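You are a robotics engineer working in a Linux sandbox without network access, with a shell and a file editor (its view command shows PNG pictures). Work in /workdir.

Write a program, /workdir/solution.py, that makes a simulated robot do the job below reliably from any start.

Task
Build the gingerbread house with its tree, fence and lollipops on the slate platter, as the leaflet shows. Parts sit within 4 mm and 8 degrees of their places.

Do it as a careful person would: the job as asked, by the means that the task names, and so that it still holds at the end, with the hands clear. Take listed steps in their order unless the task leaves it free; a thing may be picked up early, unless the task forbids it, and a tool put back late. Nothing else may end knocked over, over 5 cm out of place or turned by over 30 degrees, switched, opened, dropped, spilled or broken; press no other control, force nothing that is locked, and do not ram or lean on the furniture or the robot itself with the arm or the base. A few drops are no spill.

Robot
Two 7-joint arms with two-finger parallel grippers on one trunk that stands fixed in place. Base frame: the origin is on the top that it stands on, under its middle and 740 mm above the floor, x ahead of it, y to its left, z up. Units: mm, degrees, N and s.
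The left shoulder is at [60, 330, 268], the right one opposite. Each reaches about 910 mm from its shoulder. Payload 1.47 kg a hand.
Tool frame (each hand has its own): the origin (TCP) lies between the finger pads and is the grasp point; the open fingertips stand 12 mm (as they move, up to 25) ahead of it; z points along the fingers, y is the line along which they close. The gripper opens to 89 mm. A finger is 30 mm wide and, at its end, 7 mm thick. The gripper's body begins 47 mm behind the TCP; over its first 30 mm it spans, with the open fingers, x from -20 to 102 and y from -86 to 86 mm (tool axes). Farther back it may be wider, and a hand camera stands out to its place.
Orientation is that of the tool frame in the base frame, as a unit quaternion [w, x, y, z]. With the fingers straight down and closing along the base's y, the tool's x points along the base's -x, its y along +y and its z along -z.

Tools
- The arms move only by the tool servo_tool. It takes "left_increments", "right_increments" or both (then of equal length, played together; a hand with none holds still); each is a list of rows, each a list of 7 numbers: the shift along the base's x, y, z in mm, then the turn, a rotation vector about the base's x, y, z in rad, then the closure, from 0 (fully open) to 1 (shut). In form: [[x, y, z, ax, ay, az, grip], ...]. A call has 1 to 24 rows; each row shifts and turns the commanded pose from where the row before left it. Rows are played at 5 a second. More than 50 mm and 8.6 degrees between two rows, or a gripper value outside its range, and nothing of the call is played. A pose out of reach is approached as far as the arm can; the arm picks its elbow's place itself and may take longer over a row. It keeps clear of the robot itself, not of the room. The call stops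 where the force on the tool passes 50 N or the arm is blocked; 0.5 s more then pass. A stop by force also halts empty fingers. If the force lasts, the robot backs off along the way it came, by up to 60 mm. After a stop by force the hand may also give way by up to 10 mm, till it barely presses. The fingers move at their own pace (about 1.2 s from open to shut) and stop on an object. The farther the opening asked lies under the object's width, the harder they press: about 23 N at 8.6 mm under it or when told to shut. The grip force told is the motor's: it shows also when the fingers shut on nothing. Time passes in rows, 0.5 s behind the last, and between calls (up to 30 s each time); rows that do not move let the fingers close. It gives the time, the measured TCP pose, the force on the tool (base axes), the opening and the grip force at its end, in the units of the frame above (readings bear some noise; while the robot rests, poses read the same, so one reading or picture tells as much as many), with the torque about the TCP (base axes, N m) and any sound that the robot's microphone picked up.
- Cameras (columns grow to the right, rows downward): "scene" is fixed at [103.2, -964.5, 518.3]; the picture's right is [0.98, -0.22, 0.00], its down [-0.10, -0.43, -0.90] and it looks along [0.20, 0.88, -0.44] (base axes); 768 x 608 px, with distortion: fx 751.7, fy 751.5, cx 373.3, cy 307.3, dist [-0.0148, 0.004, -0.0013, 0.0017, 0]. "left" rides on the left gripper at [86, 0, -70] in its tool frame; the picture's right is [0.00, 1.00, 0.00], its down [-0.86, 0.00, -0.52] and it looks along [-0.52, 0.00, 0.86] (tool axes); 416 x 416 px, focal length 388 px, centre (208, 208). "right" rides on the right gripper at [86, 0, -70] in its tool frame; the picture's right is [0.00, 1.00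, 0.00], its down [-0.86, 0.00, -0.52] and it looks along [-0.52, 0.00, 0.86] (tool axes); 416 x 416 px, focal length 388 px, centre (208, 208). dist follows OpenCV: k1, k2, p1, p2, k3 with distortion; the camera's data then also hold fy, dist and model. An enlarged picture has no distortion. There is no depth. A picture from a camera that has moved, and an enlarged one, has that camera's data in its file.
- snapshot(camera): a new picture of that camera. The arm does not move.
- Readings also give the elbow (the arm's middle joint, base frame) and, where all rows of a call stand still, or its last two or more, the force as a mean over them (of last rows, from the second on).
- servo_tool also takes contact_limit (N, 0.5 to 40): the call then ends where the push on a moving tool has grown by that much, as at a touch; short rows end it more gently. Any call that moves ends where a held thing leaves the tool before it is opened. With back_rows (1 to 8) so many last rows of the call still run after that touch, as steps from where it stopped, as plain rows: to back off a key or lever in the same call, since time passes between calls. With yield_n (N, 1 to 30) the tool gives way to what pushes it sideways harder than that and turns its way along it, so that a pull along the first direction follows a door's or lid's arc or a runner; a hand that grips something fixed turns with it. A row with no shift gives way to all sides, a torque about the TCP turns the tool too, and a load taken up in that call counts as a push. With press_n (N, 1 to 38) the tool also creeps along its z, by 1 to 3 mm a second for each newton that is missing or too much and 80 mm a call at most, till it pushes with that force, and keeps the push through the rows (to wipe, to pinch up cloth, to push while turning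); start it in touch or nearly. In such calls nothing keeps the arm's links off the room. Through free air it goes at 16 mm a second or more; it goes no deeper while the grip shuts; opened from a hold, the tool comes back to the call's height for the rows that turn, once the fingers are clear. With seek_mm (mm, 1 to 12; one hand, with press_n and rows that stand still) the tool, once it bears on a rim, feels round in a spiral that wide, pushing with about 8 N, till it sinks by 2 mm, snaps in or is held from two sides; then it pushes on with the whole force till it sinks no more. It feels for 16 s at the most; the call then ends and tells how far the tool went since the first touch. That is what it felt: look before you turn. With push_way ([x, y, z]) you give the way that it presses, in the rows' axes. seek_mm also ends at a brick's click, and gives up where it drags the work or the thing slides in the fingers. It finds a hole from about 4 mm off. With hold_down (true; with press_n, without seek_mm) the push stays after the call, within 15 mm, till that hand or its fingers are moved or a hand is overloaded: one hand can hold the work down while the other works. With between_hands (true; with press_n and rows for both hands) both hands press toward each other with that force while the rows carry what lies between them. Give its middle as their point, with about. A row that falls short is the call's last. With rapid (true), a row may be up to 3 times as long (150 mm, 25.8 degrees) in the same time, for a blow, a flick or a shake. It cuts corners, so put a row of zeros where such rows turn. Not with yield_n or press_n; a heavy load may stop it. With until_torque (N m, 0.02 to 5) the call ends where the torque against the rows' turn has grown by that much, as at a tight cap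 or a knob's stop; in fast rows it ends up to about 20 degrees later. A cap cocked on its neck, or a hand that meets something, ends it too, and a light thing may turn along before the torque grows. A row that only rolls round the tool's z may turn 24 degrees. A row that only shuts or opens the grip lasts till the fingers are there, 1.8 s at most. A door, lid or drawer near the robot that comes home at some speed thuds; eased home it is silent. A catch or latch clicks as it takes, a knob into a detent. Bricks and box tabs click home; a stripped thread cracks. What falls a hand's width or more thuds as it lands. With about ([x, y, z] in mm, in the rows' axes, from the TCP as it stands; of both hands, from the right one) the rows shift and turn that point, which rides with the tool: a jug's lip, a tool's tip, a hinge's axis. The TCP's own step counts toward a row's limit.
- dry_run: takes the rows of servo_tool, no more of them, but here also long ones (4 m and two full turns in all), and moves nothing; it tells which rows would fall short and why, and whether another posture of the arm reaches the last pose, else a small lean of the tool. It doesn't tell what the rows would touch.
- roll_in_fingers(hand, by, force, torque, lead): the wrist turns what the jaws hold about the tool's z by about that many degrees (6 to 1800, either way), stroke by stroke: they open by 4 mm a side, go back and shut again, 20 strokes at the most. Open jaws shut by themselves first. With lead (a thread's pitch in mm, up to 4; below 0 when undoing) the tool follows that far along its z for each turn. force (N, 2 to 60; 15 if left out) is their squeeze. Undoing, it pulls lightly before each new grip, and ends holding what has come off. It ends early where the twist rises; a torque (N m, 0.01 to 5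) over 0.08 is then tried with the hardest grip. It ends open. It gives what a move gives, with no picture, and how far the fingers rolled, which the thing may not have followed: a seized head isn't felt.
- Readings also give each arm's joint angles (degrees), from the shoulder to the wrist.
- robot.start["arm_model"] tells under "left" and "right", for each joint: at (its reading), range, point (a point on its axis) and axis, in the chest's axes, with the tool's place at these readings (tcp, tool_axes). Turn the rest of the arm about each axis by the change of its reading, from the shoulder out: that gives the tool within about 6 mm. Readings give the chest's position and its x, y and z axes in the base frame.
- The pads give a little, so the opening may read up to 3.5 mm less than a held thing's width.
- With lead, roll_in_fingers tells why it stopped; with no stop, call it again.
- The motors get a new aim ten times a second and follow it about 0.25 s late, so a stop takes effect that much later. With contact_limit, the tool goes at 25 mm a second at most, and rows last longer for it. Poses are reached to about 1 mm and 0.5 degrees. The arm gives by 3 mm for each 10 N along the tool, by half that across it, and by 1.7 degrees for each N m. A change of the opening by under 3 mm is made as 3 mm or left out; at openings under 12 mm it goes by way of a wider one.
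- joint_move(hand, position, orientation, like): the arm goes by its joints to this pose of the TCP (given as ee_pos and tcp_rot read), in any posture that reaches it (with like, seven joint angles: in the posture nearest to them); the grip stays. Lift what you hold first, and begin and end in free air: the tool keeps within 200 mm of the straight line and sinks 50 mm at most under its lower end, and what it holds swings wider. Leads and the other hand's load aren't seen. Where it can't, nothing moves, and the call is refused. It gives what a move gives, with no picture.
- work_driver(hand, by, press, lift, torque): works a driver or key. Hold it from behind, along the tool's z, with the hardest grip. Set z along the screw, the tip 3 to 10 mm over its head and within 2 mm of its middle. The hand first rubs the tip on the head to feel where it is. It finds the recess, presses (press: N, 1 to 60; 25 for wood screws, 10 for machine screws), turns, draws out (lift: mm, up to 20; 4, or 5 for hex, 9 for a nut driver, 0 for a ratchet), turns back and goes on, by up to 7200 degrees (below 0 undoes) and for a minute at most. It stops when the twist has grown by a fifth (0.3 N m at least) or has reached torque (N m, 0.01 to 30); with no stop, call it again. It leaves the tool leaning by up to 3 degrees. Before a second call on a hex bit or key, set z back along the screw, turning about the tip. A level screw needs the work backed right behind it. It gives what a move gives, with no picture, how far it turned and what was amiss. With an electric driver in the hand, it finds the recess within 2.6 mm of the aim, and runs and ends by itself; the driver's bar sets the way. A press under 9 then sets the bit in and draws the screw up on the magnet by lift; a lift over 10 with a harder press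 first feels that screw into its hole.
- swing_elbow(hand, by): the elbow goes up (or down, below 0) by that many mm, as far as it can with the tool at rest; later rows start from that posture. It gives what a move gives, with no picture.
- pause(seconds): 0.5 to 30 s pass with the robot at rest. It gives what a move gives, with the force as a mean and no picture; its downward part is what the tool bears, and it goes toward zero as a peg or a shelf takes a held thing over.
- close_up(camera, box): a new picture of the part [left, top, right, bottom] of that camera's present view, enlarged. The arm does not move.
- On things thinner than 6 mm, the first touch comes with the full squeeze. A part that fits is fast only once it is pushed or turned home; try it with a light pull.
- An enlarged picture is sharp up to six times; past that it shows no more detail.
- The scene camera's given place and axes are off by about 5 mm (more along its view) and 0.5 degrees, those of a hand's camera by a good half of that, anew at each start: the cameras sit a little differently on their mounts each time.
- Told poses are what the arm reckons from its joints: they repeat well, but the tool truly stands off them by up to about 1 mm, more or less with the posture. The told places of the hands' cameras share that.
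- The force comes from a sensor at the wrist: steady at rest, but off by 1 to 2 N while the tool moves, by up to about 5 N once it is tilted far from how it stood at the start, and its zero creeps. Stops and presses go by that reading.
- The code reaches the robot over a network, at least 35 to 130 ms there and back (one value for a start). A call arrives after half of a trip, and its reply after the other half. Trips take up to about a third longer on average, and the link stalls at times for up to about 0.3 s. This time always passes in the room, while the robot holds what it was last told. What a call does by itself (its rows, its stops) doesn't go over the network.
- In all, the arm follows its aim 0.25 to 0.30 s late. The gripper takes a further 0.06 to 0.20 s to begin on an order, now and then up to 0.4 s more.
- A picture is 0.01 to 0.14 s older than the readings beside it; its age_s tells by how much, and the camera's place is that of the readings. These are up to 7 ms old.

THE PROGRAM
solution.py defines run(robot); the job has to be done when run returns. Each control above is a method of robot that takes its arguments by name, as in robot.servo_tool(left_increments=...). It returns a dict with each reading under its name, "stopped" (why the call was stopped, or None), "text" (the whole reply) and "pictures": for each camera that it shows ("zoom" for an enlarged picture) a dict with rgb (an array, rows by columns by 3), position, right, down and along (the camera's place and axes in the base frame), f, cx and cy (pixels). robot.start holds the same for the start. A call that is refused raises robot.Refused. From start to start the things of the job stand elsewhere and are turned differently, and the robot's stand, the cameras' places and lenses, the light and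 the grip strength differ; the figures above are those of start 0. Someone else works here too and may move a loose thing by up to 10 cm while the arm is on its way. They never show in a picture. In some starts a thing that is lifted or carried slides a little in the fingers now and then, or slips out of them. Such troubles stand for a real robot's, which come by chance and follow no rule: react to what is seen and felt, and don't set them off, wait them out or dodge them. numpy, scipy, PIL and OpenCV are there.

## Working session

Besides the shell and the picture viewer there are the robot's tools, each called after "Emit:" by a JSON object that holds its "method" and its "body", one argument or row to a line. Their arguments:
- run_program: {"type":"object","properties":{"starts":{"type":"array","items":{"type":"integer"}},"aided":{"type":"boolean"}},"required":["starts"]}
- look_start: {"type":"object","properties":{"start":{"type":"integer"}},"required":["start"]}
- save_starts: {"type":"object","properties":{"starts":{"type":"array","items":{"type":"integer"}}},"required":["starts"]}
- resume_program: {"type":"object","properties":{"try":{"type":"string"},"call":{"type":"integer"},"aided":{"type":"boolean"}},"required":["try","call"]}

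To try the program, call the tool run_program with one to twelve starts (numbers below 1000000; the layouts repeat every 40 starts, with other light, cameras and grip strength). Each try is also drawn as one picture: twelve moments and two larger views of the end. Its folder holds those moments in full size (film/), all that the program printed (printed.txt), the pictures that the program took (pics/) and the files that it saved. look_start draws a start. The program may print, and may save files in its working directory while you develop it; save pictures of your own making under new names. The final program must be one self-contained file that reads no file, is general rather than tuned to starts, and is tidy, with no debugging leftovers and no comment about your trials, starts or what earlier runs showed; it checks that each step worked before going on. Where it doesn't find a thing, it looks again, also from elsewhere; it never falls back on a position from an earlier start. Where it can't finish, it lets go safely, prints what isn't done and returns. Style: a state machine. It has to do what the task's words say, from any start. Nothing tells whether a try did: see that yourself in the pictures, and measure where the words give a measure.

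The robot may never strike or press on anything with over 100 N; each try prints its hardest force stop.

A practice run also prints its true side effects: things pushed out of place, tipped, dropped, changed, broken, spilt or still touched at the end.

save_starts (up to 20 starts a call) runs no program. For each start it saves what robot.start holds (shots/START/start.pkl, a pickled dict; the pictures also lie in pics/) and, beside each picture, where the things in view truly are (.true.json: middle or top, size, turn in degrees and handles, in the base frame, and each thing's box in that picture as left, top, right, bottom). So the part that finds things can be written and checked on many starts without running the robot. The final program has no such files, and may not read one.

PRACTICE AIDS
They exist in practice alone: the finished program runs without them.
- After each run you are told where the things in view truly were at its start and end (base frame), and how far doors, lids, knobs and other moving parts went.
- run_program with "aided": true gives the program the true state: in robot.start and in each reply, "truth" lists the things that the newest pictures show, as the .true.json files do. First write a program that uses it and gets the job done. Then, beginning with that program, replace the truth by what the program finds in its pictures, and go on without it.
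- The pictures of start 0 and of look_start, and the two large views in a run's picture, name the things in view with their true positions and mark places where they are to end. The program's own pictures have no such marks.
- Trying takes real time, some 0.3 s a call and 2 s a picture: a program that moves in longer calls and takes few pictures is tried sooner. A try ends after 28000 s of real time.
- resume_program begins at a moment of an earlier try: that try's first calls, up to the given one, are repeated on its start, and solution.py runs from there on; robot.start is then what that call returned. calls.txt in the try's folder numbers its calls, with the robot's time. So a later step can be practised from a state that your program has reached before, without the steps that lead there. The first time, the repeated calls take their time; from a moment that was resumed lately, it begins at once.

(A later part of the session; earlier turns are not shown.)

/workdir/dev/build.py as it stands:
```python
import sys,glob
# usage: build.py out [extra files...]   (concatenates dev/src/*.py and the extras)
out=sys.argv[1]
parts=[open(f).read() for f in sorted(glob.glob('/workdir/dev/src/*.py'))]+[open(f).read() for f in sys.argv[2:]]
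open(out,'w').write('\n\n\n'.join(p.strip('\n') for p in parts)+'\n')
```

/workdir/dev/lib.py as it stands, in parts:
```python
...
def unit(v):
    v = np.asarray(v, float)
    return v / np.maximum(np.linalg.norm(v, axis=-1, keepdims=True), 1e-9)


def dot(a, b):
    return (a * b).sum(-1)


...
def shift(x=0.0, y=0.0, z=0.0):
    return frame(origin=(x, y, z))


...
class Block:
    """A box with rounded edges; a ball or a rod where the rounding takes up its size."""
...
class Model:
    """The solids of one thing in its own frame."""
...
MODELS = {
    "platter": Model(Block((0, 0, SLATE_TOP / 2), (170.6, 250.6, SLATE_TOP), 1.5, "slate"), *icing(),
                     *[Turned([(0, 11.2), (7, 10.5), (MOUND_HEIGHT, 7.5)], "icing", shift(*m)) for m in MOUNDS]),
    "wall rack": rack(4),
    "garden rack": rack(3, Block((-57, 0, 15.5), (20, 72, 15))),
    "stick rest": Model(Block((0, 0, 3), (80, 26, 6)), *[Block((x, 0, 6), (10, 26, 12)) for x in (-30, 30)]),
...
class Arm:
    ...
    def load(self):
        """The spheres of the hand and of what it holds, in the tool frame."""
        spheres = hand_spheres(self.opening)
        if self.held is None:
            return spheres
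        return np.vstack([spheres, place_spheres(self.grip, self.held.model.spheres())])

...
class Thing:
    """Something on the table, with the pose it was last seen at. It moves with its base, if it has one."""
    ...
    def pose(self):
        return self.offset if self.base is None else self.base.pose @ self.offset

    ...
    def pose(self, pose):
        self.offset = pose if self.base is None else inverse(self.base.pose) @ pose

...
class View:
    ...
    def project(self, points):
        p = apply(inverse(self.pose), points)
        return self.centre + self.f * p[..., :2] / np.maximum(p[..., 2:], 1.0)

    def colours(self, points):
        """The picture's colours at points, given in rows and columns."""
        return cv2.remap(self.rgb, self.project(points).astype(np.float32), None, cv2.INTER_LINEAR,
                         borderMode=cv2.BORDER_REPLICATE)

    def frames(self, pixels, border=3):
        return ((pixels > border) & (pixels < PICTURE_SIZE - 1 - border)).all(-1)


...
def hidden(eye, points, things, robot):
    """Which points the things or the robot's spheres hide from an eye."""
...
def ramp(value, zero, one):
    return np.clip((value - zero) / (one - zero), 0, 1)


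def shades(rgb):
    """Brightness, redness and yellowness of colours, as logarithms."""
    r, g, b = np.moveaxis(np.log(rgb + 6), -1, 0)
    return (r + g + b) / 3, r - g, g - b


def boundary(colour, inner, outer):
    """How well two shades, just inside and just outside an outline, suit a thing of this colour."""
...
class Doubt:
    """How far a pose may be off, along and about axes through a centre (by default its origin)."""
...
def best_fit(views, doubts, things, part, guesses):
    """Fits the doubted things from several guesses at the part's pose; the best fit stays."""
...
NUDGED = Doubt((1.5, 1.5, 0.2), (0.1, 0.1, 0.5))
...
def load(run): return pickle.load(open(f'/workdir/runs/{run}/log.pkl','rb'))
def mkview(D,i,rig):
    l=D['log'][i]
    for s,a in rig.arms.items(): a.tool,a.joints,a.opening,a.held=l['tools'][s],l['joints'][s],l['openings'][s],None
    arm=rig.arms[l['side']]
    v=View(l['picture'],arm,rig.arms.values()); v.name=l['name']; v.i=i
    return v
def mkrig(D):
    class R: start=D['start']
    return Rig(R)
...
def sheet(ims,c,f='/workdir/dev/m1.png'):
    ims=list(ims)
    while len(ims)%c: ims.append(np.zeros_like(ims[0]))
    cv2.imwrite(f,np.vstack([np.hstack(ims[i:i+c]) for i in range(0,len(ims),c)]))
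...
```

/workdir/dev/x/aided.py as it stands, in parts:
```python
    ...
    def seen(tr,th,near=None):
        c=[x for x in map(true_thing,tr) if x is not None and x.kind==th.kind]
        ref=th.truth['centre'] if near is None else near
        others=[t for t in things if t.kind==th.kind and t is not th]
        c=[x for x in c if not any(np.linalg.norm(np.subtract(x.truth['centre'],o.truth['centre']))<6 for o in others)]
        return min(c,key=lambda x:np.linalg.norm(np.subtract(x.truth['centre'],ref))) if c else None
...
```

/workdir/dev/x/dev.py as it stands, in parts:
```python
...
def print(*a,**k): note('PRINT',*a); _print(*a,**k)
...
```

View /workdir/dev/m1.png

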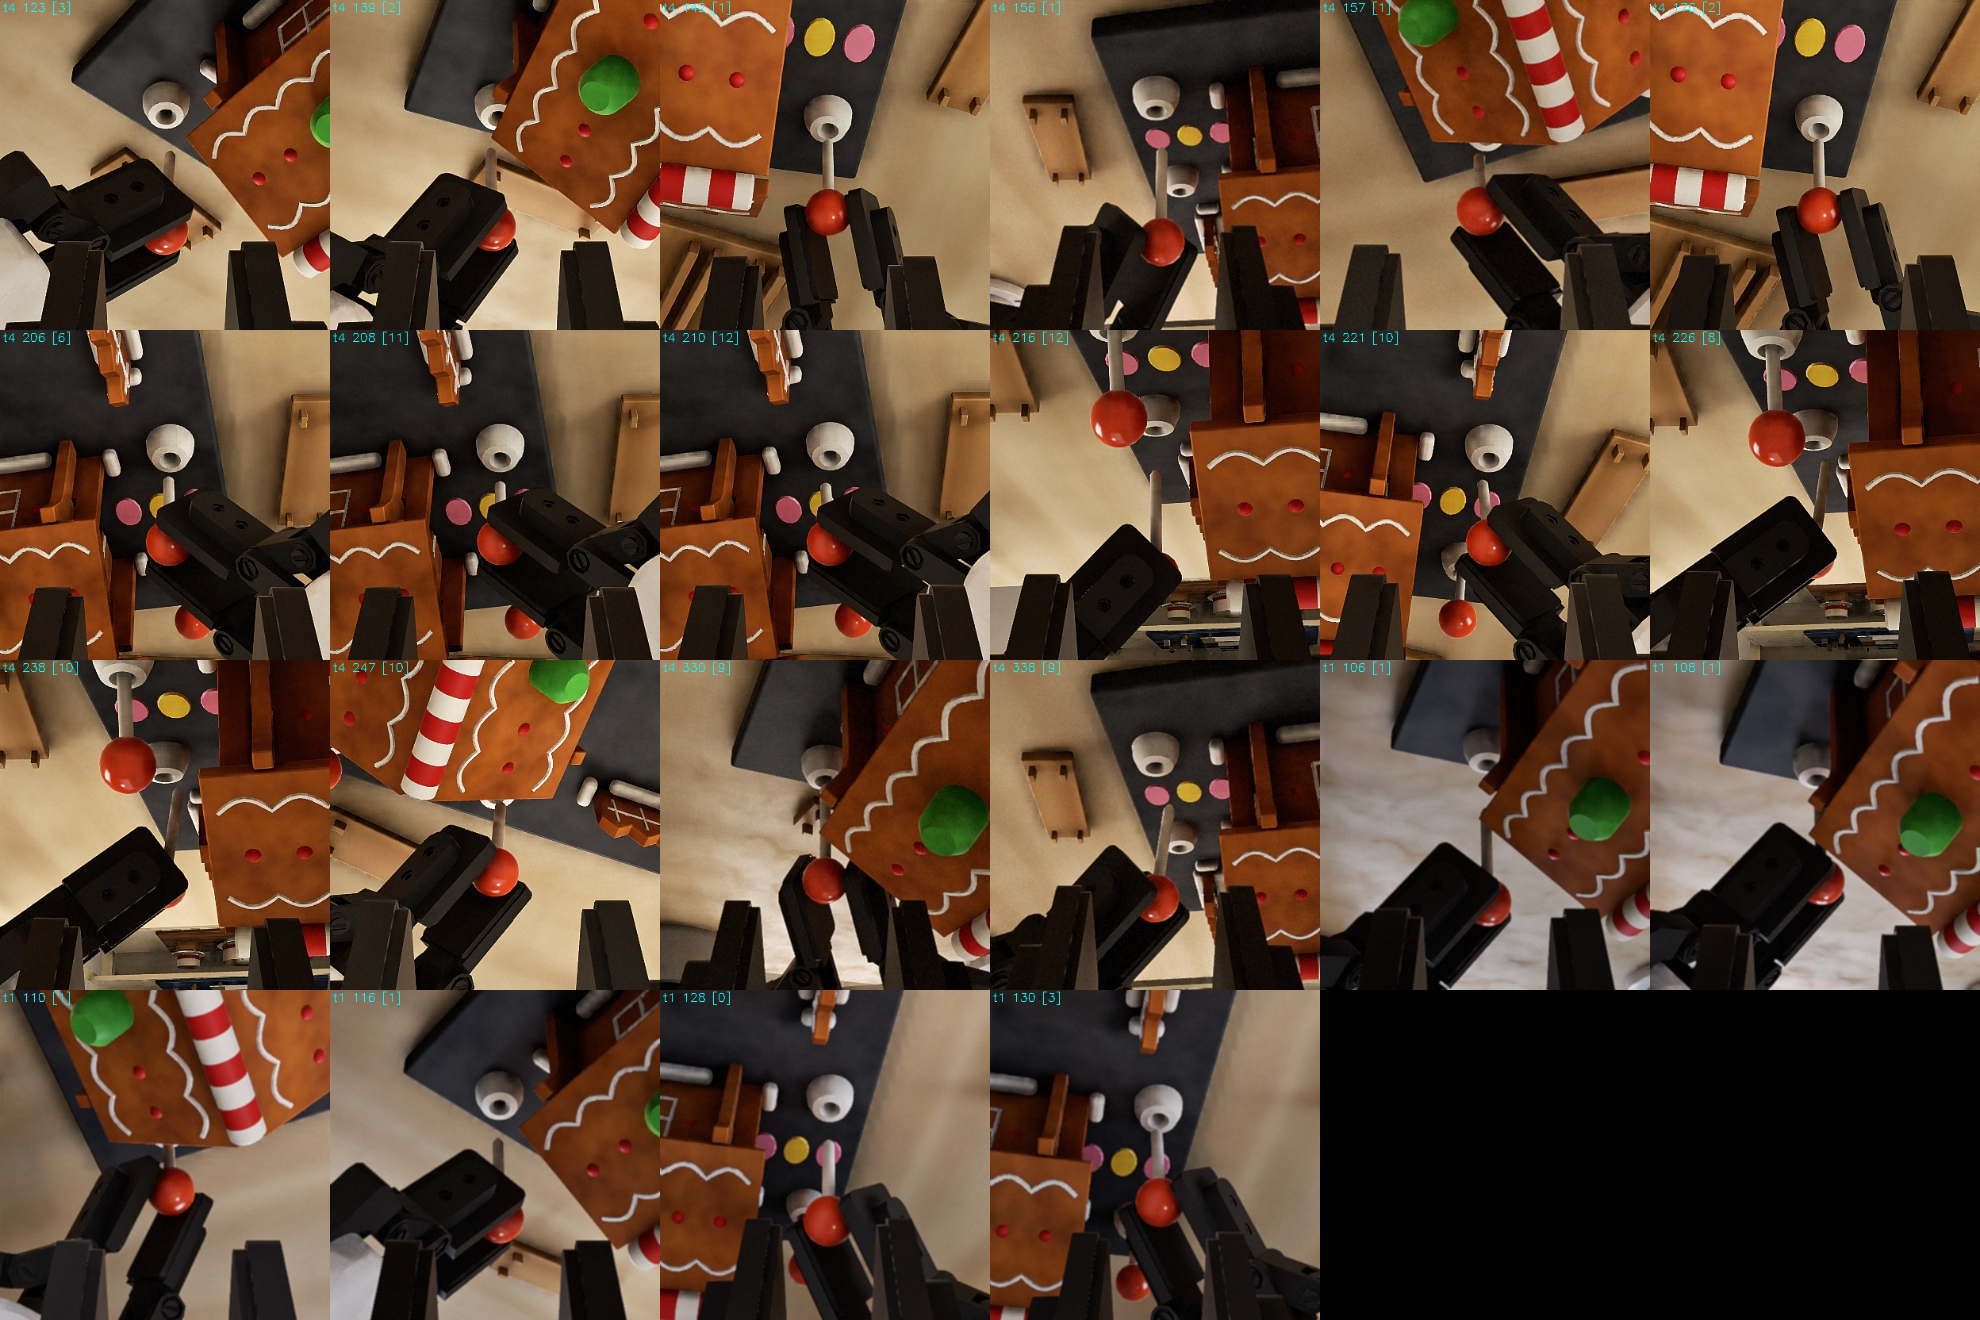

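```bash
cd /workdir/dev; cat > t11.py <<'E'
from lib import *
MODELS['ball']=Model(Block((0,0,0),[19]*3,9.5,'candy'))
data=[]
for run in ['025_start1','025_start4','019_start0','019_start3','019_start4','019_start10','020_start10','021_start10']:
  D=load(run); rig=mkrig(D); seen=set(); done=set()
  for n,F in enumerate(D['fits']):
    if F['state'] not in('align','insert') or len(F['things'])<2 or F['things'][1][0]!='lollipop' or tuple(F['views']) in seen: continue
    seen.add(tuple(F['views']))
    T=[Thing(k,p) for k,p in F['things']]; T[0].pose,T[1].pose=F['before']
    l=D['log'][F['views'][0]]
    for s,a in rig.arms.items(): a.correction=l['corr'][s]
    V=[mkview(D,i,rig) for i in F['views']]; arm=V[0].arm; tool=l['tools'][arm.side]
    L=T[1]; b=Thing('ball',shift(*L.pose[:3,3])); rest=[t for t in T if t is not L]
    f=best_fit(V,{T[0]:NUDGED,b:Doubt((3,1,4),0.01,tool[:3,:3])},rest,b,[b.pose])
    if not l['truth']: continue
    tr=min([t for t in l['truth'] if 'lolli' in t['name']],key=lambda t:np.linalg.norm(t['centre']-L.middle))
    for v in V[1:]:
        if v.i in done: continue
        done.add(v.i)
        ball=b.pose[:3,3]; eye=v.pose[:3,3]; side=unit(np.cross(Z,eye-ball))
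        ph=np.radians(np.arange(-30,30.1,0.5)); ways=-Z*np.cos(ph)[:,None]+side*np.sin(ph)[:,None]
        stems=ball+ways[:,None]*np.arange(11.5,41.5)[:,None]
        across=unit(np.cross(ways,eye-ball))[:,None]; offs=np.arange(-5,5.01,0.25)
        prof=np.stack([v.colours(stems+o*across) for o in offs],2)
        clear=~hidden(eye,stems.reshape(-1,3),rest+v.fingers,np.vstack([v.robot,(*ball,9.5)])).reshape(len(ways),-1)*v.frames(v.project(stems))
        tphi=np.degrees(np.arcsin(np.clip(dot(np.array(tr['centre'])-ball,side)/16.5,-1,1)))
        data.append(dict(name='%s %d %s'%(run[-8:],v.i,F['state']),prof=prof,clear=clear,tilt=tr['tilt'],tphi=tphi,m=f.match[b]))
pickle.dump(data,open('stems.pkl','wb')); print(len(data),sum(d['tilt']<=2 for d in data))
E
python3 t11.py
cat > t12.py <<'E'
from lib import *
data=pickle.load(open('stems.pkl','rb')); ph=np.arange(-30,30.1,0.5)
at=lambda p,o:p[:,:,int(round((o+5)*4))]
def old(p):
    return np.minimum(*[boundary('white',shades(at(p,s*1.25)),shades(at(p,s*3.25))) for s in(-1,1)])-0.15
def gen(i,o,lo,hi,mix,base):
    def f(p):
        e=[]
        for s in(-1,1):
            a,b=np.array(shades(at(p,s*i))),np.array(shades(at(p,s*o)))
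            e.append(ramp(np.sqrt(((a-b)**2*np.array([1,4,4])[:,None,None]).sum(0)),lo,hi))
        l,r,y=shades(at(p,0)); plain=ramp(np.abs(r)+np.abs(y),1.0,0.7)*ramp(l,3.0,3.5)
        return plain*(mix*np.minimum(*e)+(1-mix)*(e[0]+e[1])/2)-base
    return f
def test(name,f,verbose=False):
    E=[];M=[]
    for d in data:
        if d['tilt']>2 or d['clear'][60].sum()<8: continue
        s=(f(d['prof'])*d['clear']).sum(1); k=s.argmax(); E.append(ph[k]); M.append(s[k]-max(s[np.abs(ph-ph[k])>8].max(),0))
        if verbose and (abs(ph[k])>3 or M[-1]<2): print('   ',d['name'],d['tilt'],'%.1f'%d['tphi'],ph[k],'%.1f'%M[-1],d['clear'][60].sum())
    E=np.abs(E);M=np.array(M)
    print(name,len(E),'median %.1f p90 %.1f >4: %d  margin med %.1f  <3.5: %d  wrong-margins %s'%(np.median(E),np.percentile(E,90),(E>4).sum(),np.median(M),(M<3.5).sum(),M[E>4].round(1)))
if __name__=='__main__':
  test('old',old)
  for i,o in((1.5,3),(1.75,2.75),(1.25,3.25)):
    for lo,hi in((0.05,0.3),(0.1,0.5)):
        for mix in(1,0.6): test((i,o,lo,hi,mix),gen(i,o,lo,hi,mix,0.15))
E
python3 t12.py
```

```text
Traceback (most recent call last):
  File "/workdir/dev/t11.py", line 5, in <module>
    D=load(run); rig=mkrig(D); seen=set(); done=set()
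  File "/workdir/dev/lib.py", line 2258, in load
    def load(run): return pickle.load(open(f'/workdir/runs/{run}/log.pkl','rb'))
                                      ~~~~^^^^^^^^^^^^^^^^^^^^^^^^^^^^^^^^^^^^^
FileNotFoundError: [Errno 2] No such file or directory: '/workdir/runs/020_start10/log.pkl'
Traceback (most recent call last):
  File "/workdir/dev/t12.py", line 2, in <module>
    data=pickle.load(open('stems.pkl','rb')); ph=np.arange(-30,30.1,0.5)
                     ~~~~^^^^^^^^^^^^^^^^^^
FileNotFoundError: [Errno 2] No such file or directory: 'stems.pkl'
```

```bash
cd /workdir/dev; sed -i "s/,'020_start10','021_start10'//" t11.py; python3 t11.py && python3 t12.py
```

```text
181 96
old 87 median 2.0 p90 11.7 >4: 25  margin med 5.6  <3.5: 35  wrong-margins [0.2 5.  3.1 1.2 0.5 0.6 1.1 1.  2.8 0.6 4.5 3.  0.6 1.6 1.5 1.1 2.2 0.4 3.4 0.2 5.6 0.5 5.9 1.2 3.6]
(1.5, 3, 0.05, 0.3, 1) 87 median 1.0 p90 3.0 >4: 6  margin med 11.6  <3.5: 8  wrong-margins [0.4 0.5 2.3 8.5 2.5 7.2]
(1.5, 3, 0.05, 0.3, 0.6) 87 median 1.0 p90 3.0 >4: 6  margin med 10.8  <3.5: 8  wrong-margins [1.9 1.8 9.6 3.3 7.7 6.1]
(1.5, 3, 0.1, 0.5, 1) 87 median 1.0 p90 3.0 >4: 3  margin med 12.3  <3.5: 6  wrong-margins [1.1 1.7 8.8]
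(1.5, 3, 0.1, 0.5, 0.6) 87 median 1.0 p90 3.0 >4: 5  margin med 11.5  <3.5: 6  wrong-margins [0.8 0.7 5.6 1.7 7.6]
(1.75, 2.75, 0.05, 0.3, 1) 87 median 1.0 p90 2.7 >4: 4  margin med 12.6  <3.5: 6  wrong-margins [1.3 7.8 1.9 8. ]
(1.75, 2.75, 0.05, 0.3, 0.6) 87 median 1.0 p90 3.0 >4: 5  margin med 11.7  <3.5: 6  wrong-margins [0.2 0.9 7.  1.9 7.2]
(1.75, 2.75, 0.1, 0.5, 1) 87 median 1.0 p90 2.7 >4: 2  margin med 12.2  <3.5: 6  wrong-margins [1.4 1.7]
(1.75, 2.75, 0.1, 0.5, 0.6) 87 median 1.0 p90 2.7 >4: 2  margin med 11.3  <3.5: 5  wrong-margins [0.9 1.5]
(1.25, 3.25, 0.05, 0.3, 1) 87 median 1.5 p90 3.5 >4: 6  margin med 10.5  <3.5: 8  wrong-margins [0.2 1.6 1.3 7.2 1.9 6.2]
(1.25, 3.25, 0.05, 0.3, 0.6) 87 median 1.5 p90 3.5 >4: 6  margin med 10.0  <3.5: 10  wrong-margins [2.4 2.7 1.1 6.4 1.7 5.3]
(1.25, 3.25, 0.1, 0.5, 1) 87 median 1.5 p90 4.0 >4: 8  margin med 11.3  <3.5: 8  wrong-margins [0.5 0.  0.3 0.5 4.  5.1 1.1 7.4]
(1.25, 3.25, 0.1, 0.5, 0.6) 87 median 1.5 p90 3.7 >4: 7  margin med 10.5  <3.5: 9  wrong-margins [1.5 0.  1.5 3.4 5.5 0.9 6.4]
```

```bash
cd /workdir/dev; python3 - <<'E'
from t12 import *
def g2(lo,hi,base,pl):
    def f(p):
        e=[ramp(np.linalg.norm((np.array(shades(at(p,s*1.75)))-shades(at(p,s*2.75))).T*(1,2,2),axis=-1).T,lo,hi) for s in(-1,1)]
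        l,r,y=shades(at(p,0))
        return ramp(np.abs(r)+np.abs(y),pl+.3,pl)*np.minimum(*e)-base
    return f
for lo,hi in((0.08,0.4),(0.1,0.5),(0.1,0.7)):
  for pl in(0.5,0.7): test((lo,hi,pl),g2(lo,hi,0.15,pl))
f=g2(0.1,0.5,0.15,0.7); test('',f,True)
print([(d['tilt'],round(d['tphi']),ph[(f(d['prof'])*d['clear']).sum(1).argmax()]) for d in data if d['tilt']>4])
E
```

```text
(0.08, 0.4, 0.5) 87 median 1.0 p90 3.0 >4: 3  margin med 10.9  <3.5: 11  wrong-margins [1.1 0.1 1.5]
(0.08, 0.4, 0.7) 87 median 1.0 p90 2.5 >4: 2  margin med 12.5  <3.5: 5  wrong-margins [1.5 2.4]
(0.1, 0.5, 0.5) 87 median 1.0 p90 3.0 >4: 3  margin med 11.2  <3.5: 13  wrong-margins [1.1 0.1 1.7]
(0.1, 0.5, 0.7) 87 median 1.0 p90 2.7 >4: 2  margin med 11.7  <3.5: 7  wrong-margins [1.4 2.3]
(0.1, 0.7, 0.5) 87 median 1.0 p90 2.7 >4: 3  margin med 8.3  <3.5: 15  wrong-margins [1.2 1.  1.8]
(0.1, 0.7, 0.7) 87 median 1.0 p90 2.5 >4: 2  margin med 9.5  <3.5: 8  wrong-margins [1.6 2.4]
    5_start1 108 align 2 -1.4 -12.5 1.4 13
    5_start4 314 align 1 -1.9 1.5 1.4 30
    5_start4 318 insert 2 -0.2 3.5 3.2 19
    9_start0 127 insert 1 -10.6 -4.5 2.3 10
    _start10 140 align 1 -2.2 -3.5 14.6 30
 87 median 1.0 p90 2.7 >4: 2  margin med 11.7  <3.5: 7  wrong-margins [1.4 2.3]
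[(6, -2, np.float64(-0.5)), (11, -4, np.float64(-0.5)), (12, -1, np.float64(2.5)), (12, 4, np.float64(-0.5)), (12, 6, np.float64(-0.5)), (12, -1, np.float64(4.0)), (10, 3, np.float64(4.5)), (10, 1, np.float64(-2.0)), (7, 5, np.float64(1.5)), (8, -4, np.float64(-8.0)), (8, 5, np.float64(7.5)), (8, -2, np.float64(-2.5)), (8, -3, np.float64(-8.0)), (10, -2, np.float64(-8.0)), (10, 5, np.float64(9.0)), (10, 2, np.float64(-0.5)), (10, 6, np.float64(11.0)), (10, 0, np.float64(-3.0)), (5, 5, np.float64(-0.5)), (5, -3, np.float64(0.5)), (9, 2, np.float64(3.0)), (9, -8, np.float64(-7.5)), (9, 8, np.float64(-6.0)), (9, -8, np.float64(-7.5)), (9, 5, np.float64(7.0)), (9, -4, np.float64(-2.0)), (9, -7, np.float64(-7.0)), (9, 5, np.float64(6.5)), (9, -2, np.float64(-2.0)), (9, -9, np.float64(-8.5)), (9, 6, np.float64(9.5)), (8, 9, np.float64(9.5)), (17, 14, np.float64(16.5)), (9, 7, np.float64(10.0)), (8, 1, np.float64(-2.0)), (7, -3, np.float64(9.0)), (13, -8, np.float64(8.0)), (14, -12, np.float64(8.0)), (14, -12, np.float64(8.0)), (22, -15, np.float64(5.0)), (10, -6, np.float64(-7.5)), (16, -12, np.float64(9.0)), (22, -17, np.float64(8.0)), (15, -12, np.float64(-13.5)), (21, -17, np.float64(8.5)), (22, -19, np.float64(5.5)), (16, -14, np.float64(-14.5)), (22, -17, np.float64(8.0)), (27, -23, np.float64(10.0)), (27, -20, np.float64(5.0)), (16, -13, np.float64(-14.5)), (22, -17, np.float64(12.5)), (23, -18, np.float64(8.0)), (16, -11, np.float64(-14.5)), (23, -19, np.float64(8.5)), (24, -20, np.float64(4.5)), (17, -12, np.float64(-17.5)), (23, -19, np.float64(7.5)), (23, -18, np.float64(5.5)), (17, -13, np.float64(-15.0)), (23, -17, np.float64(8.5)), (28, -25, np.float64(8.0)), (27, -23, np.float64(5.0)), (9, 9, np.float64(-1.0)), (5, -5, np.float64(4.0)), (14, -19, np.float64(-2.5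)), (5, 3, np.float64(-1.5)), (5, 7, np.float64(-0.5))]
```

```bash
cd /workdir/dev; python3 - <<'E'
from t12 import *
f=gen(1.75,2.75,.08,.4,1,.15); bad=[]
for d in data:
    s=(f(d['prof'])*d['clear']).sum(1); k=s.argmax(); m=s[k]-max(s[np.abs(ph-ph[k])>8].max(),0)
    if d['tilt']>4 and abs(ph[k]-d['tphi'])>9: bad.append(d['name']); print(d['name'],d['tilt'],round(d['tphi']),ph[k],'m %.1f ball %.2f'%(m,d['m']),end=' | ')
ims=[]; C={}
for n in bad[::4][:8]:
    r,i,_=n.split(); run={'5_start4':'025_start4','_start10':'019_start10','9_start4':'019_start4','9_start3':'019_start3','9_start0':'019_start0'}[r]
    D=C.setdefault(run,None) or load(run); C[run]=D
    im=D['log'][int(i)]['picture']['rgb'][:,:,::-1].copy(); cv2.putText(im,n,(3,14),0,0.5,(255,255,0),1); ims.append(cv2.resize(im,(330,330)))
sheet(ims,4)
E
```

```text
5_start4 332 align 9 8 -6.0 m 2.1 ball 0.72 | 9_start4 120 align 7 -3 9.0 m 4.2 ball 0.69 | 9_start4 122 align 13 -8 8.0 m 6.1 ball 0.73 | 9_start4 124 align 14 -12 8.0 m 5.0 ball 0.67 | 9_start4 126 align 14 -12 8.0 m 4.9 ball 0.67 | 9_start4 128 insert 22 -15 5.0 m 4.0 ball 0.67 | 9_start4 132 align 16 -12 9.5 m 2.7 ball 0.72 | 9_start4 134 insert 22 -17 9.5 m 1.1 ball 0.73 | 9_start4 138 align 21 -17 8.5 m 6.3 ball 0.72 | 9_start4 140 insert 22 -19 5.5 m 3.7 ball 0.77 | 9_start4 144 align 22 -17 8.0 m 3.6 ball 0.76 | 9_start4 146 align 27 -23 10.0 m 5.9 ball 0.68 | 9_start4 148 insert 27 -20 4.5 m 3.3 ball 0.71 | 9_start4 152 align 22 -17 8.5 m 2.5 ball 0.80 | 9_start4 154 insert 23 -18 8.0 m 2.4 ball 0.71 | 9_start4 158 align 23 -19 8.5 m 4.8 ball 0.75 | 9_start4 160 insert 24 -20 4.5 m 3.3 ball 0.68 | 9_start4 164 align 23 -19 7.5 m 6.7 ball 0.71 | 9_start4 166 insert 23 -18 5.5 m 4.6 ball 0.63 | 9_start4 170 align 23 -17 8.5 m 2.2 ball 0.71 |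 9_start4 172 align 28 -25 8.0 m 4.2 ball 0.70 | 9_start4 174 insert 27 -23 5.0 m 3.1 ball 0.72 | _start10 135 align 14 -19 -2.5 m 2.5 ball 0.49 | 
```

View /workdir/dev/m1.png

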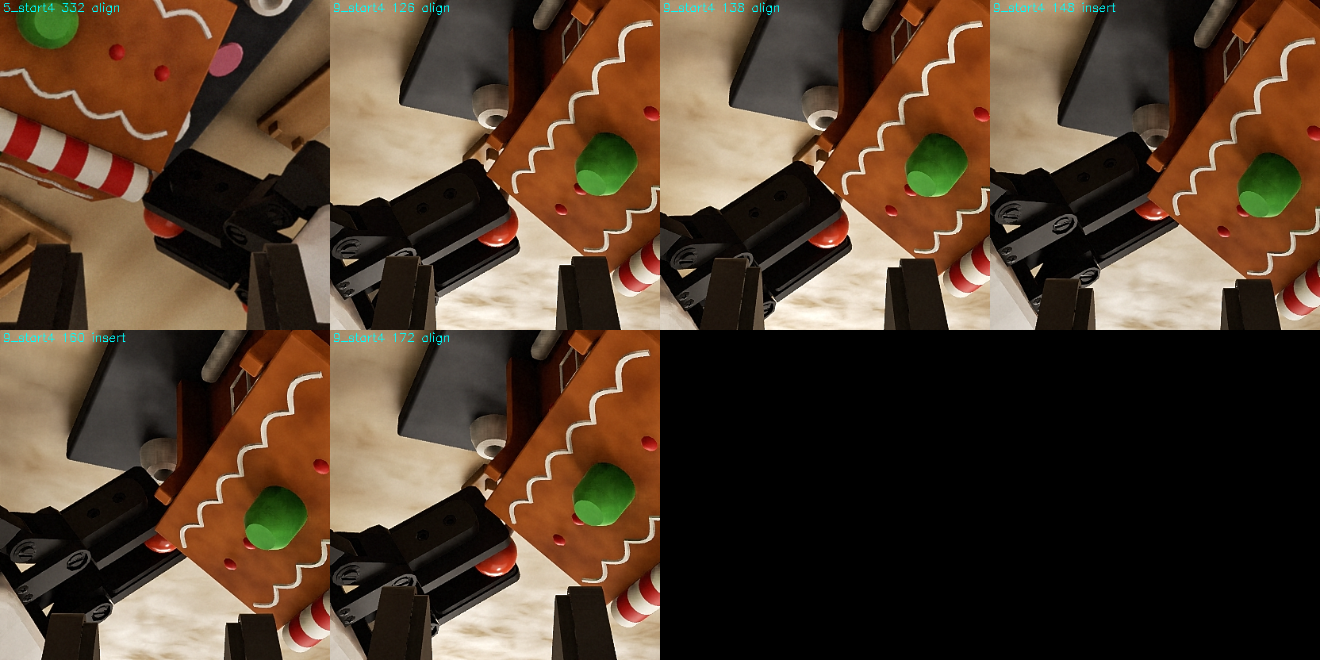

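```bash
cd /workdir/dev; wc -l src/*.py; ls x; cat mk.sh; cat ed.py; cat x/dev.py
```

```text
   100 src/01_geom.py
   247 src/02_parts.py
   195 src/03_arm.py
   166 src/04_scene.py
   121 src/05_rig.py
    90 src/06_view.py
   233 src/07_fit.py
   246 src/08_find.py
   262 src/09_plan.py
   211 src/10_stock.py
   332 src/11_machine.py
  2203 total
aided.py
common.py
dev.py
exp1.py
exp2.py
exp3.py
exp4.py
exp5.py
exp6.py
exp7.py
survey.py
truth.py
viz.py
cd /workdir; python3 dev/build.py dev/lib.py dev/x/truth.py dev/x/viz.py; python3 dev/build.py solution.py dev/x/dev.py $@; python3 -m py_compile solution.py && python3 -m pyflakes solution.py 2>/dev/null | head
def sub(f,a,b):
    s=open(f).read(); assert s.count(a)==1,(f,a,s.count(a)); open(f,'w').write(s.replace(a,b))
def cut(f,a,b,new):
    s=open(f).read(); i=s.index(a); j=s.index(b,i) if b else len(s); open(f,'w').write(s[:i]+new+s[j:])
import glob
G,P,A,S,R,V,F,N,L,T,M=sorted(glob.glob('/workdir/dev/src/*.py')); DEV='/workdir/dev/x/dev.py'
import pickle, time, sys
class Rec:
    def __init__(s,robot): s._r=robot; s.start=robot.start; s.Refused=robot.Refused; s.calls=[]; s.last=None; s.time=0
    def __getattr__(s,n):
        f=getattr(s._r,n)
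        def g(**a):
            try: r=f(**a)
            except s.Refused as e: s.calls.append((n,a,str(e))); note('REFUSED',n,str(e)[:150]); raise
            s.calls.append((n,a,{k:v for k,v in r.items() if k not in('pictures','truth')})); s.last=r; s.time=r.get('time',s.time)
            if r.get('stopped') and 'contact_limit' not in a: note('STOPPED',n,r['stopped'][:150])
            return r
        return g
LOG=[]; FITS=[]; NOTES=[]; B=None
def note(*a): NOTES.append('%4d %4.0f '%(len(B.rig.robot.calls),B.rig.robot.time)+' '.join(str(x) for x in a))
_print=print
def print(*a,**k): note('PRINT',*a); _print(*a,**k)
np.set_printoptions(precision=1,suppress=True,linewidth=200)
_picture=Table.picture
def picture(s,arm,*a,**k):
    v=_picture(s,arm,*a,**k); r=s.rig.robot.last; A=s.rig.arms
    v.i=len(LOG)
    LOG.append(dict(name=B.state+' '+(B.step.name if B.step else ''),side=arm.side,picture=next(iter(r['pictures'].values())),truth=r.get('truth'),call=len(s.rig.robot.calls),
        tools={k:a.tool for k,a in A.items()},joints={k:a.joints for k,a in A.items()},openings={k:a.opening for k,a in A.items()},corr={k:a.correction for k,a in A.items()},
        bare=s.bare_spots,things=[(t.kind,t.pose.copy(),t.step and t.step.name) for t in s.things],held={k:(None if a.held is None else s.things.index(a.held),a.grip) for k,a in A.items()}))
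    return v
Table.picture=picture
_fit=Fit.__init__
def fit_init(s,views,doubts,things,*a,**k):
    before=[t.pose for t in doubts]; _fit(s,views,doubts,things,*a,**k)
    fn=sys._getframe(1).f_code.co_name
    if fn in('settle','best_fit','find_fallen'): s.before=before; return
    logfit(s,before)
def logfit(s,before,tag=''):
    views,doubts=s.views,s.doubts
    FITS.append(dict(state=B.state,views=[v.i for v in views],poses=[v.pose for v in views],things=[(t.kind,t.pose.copy()) for t in s.things],n=len(doubts),before=before,match=list(s.match.values())))
    out=[]
    for t,b in zip(doubts,before):
        ax=doubts[t].axes
        out.append('%s m%.2f/%d %s %s'%(t.kind[:7],s.match[t],s.seen[t],(t.middle-Thing(t.kind,b).middle)@ax,np.degrees(rotation_vector(b,t.pose))@ax) if t.kind!='platter' else 'P m%.2f/%d %s'%(s.match[t],s.seen[t],(t.pose-b)[:2,3]))
    note('   fit#%d'%(len(FITS)-1),[v.i for v in views][-4:],' | '.join(out),tag)
Fit.__init__=fit_init
_bf=best_fit
def best_fit(views,doubts,things,part,guesses):
    before=[t.pose for t in doubts]; f=_bf(views,doubts,things,part,guesses)
    if B.state not in('search','inspect','survey') or f.seen[part]>40 and (f.match[part]<0.5 or B.state=='inspect'): logfit(f,before,'misfit %.1f %.1f'%misfit(part,B.goal(part.step)) if part.step else '')
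    return f
_as=aim_stem
def aim_stem(views,l,ways,things,*a):
    b=l.pose[:3,2].copy(); r=_as(views,l,ways,things,*a)
    if len(ways)<700: note('   stem margin %.1f turned %.1f'%(r,angle_between(b,l.pose[:3,2])))
    return r
_ff=find_fallen
def find_fallen(views,kind,known,region):
    t0=time.process_time(); p=_ff(views,kind,known,region)
    FITS.append(dict(state='fallen',kind=kind,region=region,views=[v.i for v in views],poses=[v.pose for v in views],things=[(t.kind,t.pose.copy()) for t in ([p] if p else [])+known],n=int(p is not None)))
    note('   fallen#%d'%(len(FITS)-1),kind,p and (p.middle,p.pose[:3,1],p.pose[:3,2]),'cpu %.0f'%(time.process_time()-t0)); return p
def wrap(name):
    f=getattr(Builder,name)
    def g(s):
        s.state=name; t0=time.process_time(); plan=s.plan
        if name in('approach',): note('==',s.step.name,s.plan.arm.side,'cost %.1f'%s.plan.cost,'width %.0f'%s.plan.grasp.width,'HANDOVER' if s.plan.then else '' if s.plan.landing.ghost.base else 'RELAY')
        try: return f(s)
        finally:
            x=''
            if s.plan and name in('pick','hand_over','insert'): a=s.plan.arm; x='open %.1f squeeze %.1f'%(a.opening,a.squeeze)
            if plan and name in('insert','check'): x+=' misfit %.1f %.1f'%misfit(plan.part,plan.landing.ghost.pose)
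            if plan and name=='check' and plan.part.kind=='lollipop': x+=' TRUE tilt %s'%[t['tilt'] for t in LOG[-1]['truth'] or [] if 'lolli' in t['name']]
            dt=time.process_time()-t0
            if x or dt>8: note(name,x,'cpu %.0f'%dt)
    g.__name__=name
    setattr(Builder,name,g)
for n in [n for n,f in vars(Builder).items() if callable(f) and f.__code__.co_argcount==1 and n not in('run','measure','undone','review','plan_step')]: wrap(n)
def restore_builder(B,l):
    T=B.table; T.things=[Thing(k,p) for k,p,s in l['things']]; T.unseen=[]
    T.bare_spots=l.get('bare',np.array([[200,-100],[200,0]]))
    for t,(k,p,s) in zip(T.things,l['things']):
        t.step=next((x for x in STEPS if x.name==s),None)
        if t.step: t.ride(T.platter)
        elif k in KIT:
            for rk in PACKING:
                if k in PACKING[rk] and T.of(rk) and np.linalg.norm((p-T.of(rk)[0].pose)[:2,3])<65 and p[2,2]>0.9 and abs(p[2,3]-8)<2: t.ride(T.of(rk)[0])
    for s,a in B.rig.arms.items():
        a.correction,a.calibrated=l['corr'][s],True; a.closure=1-a.opening/89
        if l['held'][s][0] is not None:
            a.held,a.grip=T.things[l['held'][s][0]],l['held'][s][1]; a.held.ride(None); a.held.pose=a.tool@a.grip; a.closure=1-(a.opening-1.3)/89
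    B.step=next((x for x in STEPS if l['name'].endswith(x.name)),None)
def truth(name):
    return [t for t in B.rig.robot.last.get('truth') or [] if name in t['name']]
def run(robot):
    global B
    if 'RESUME' in globals():
        D=pickle.load(open('/workdir/runs/%s/log.pkl'%RESUME[0],'rb')); robot.start={**D['start'],**robot.start}
    robot=Rec(robot); B=Builder(robot); B.state=''
    if 'RESUME' in globals(): restore_builder(B,D['log'][RESUME[1]])
    try: experiment(B) if 'experiment' in globals() else B.run()
    finally:
        open('notes.txt','w').write('\n'.join(NOTES)+'\n')
        pickle.dump(dict(start=robot.start,log=LOG,fits=FITS,calls=robot.calls),open('log.pkl','wb'))
```

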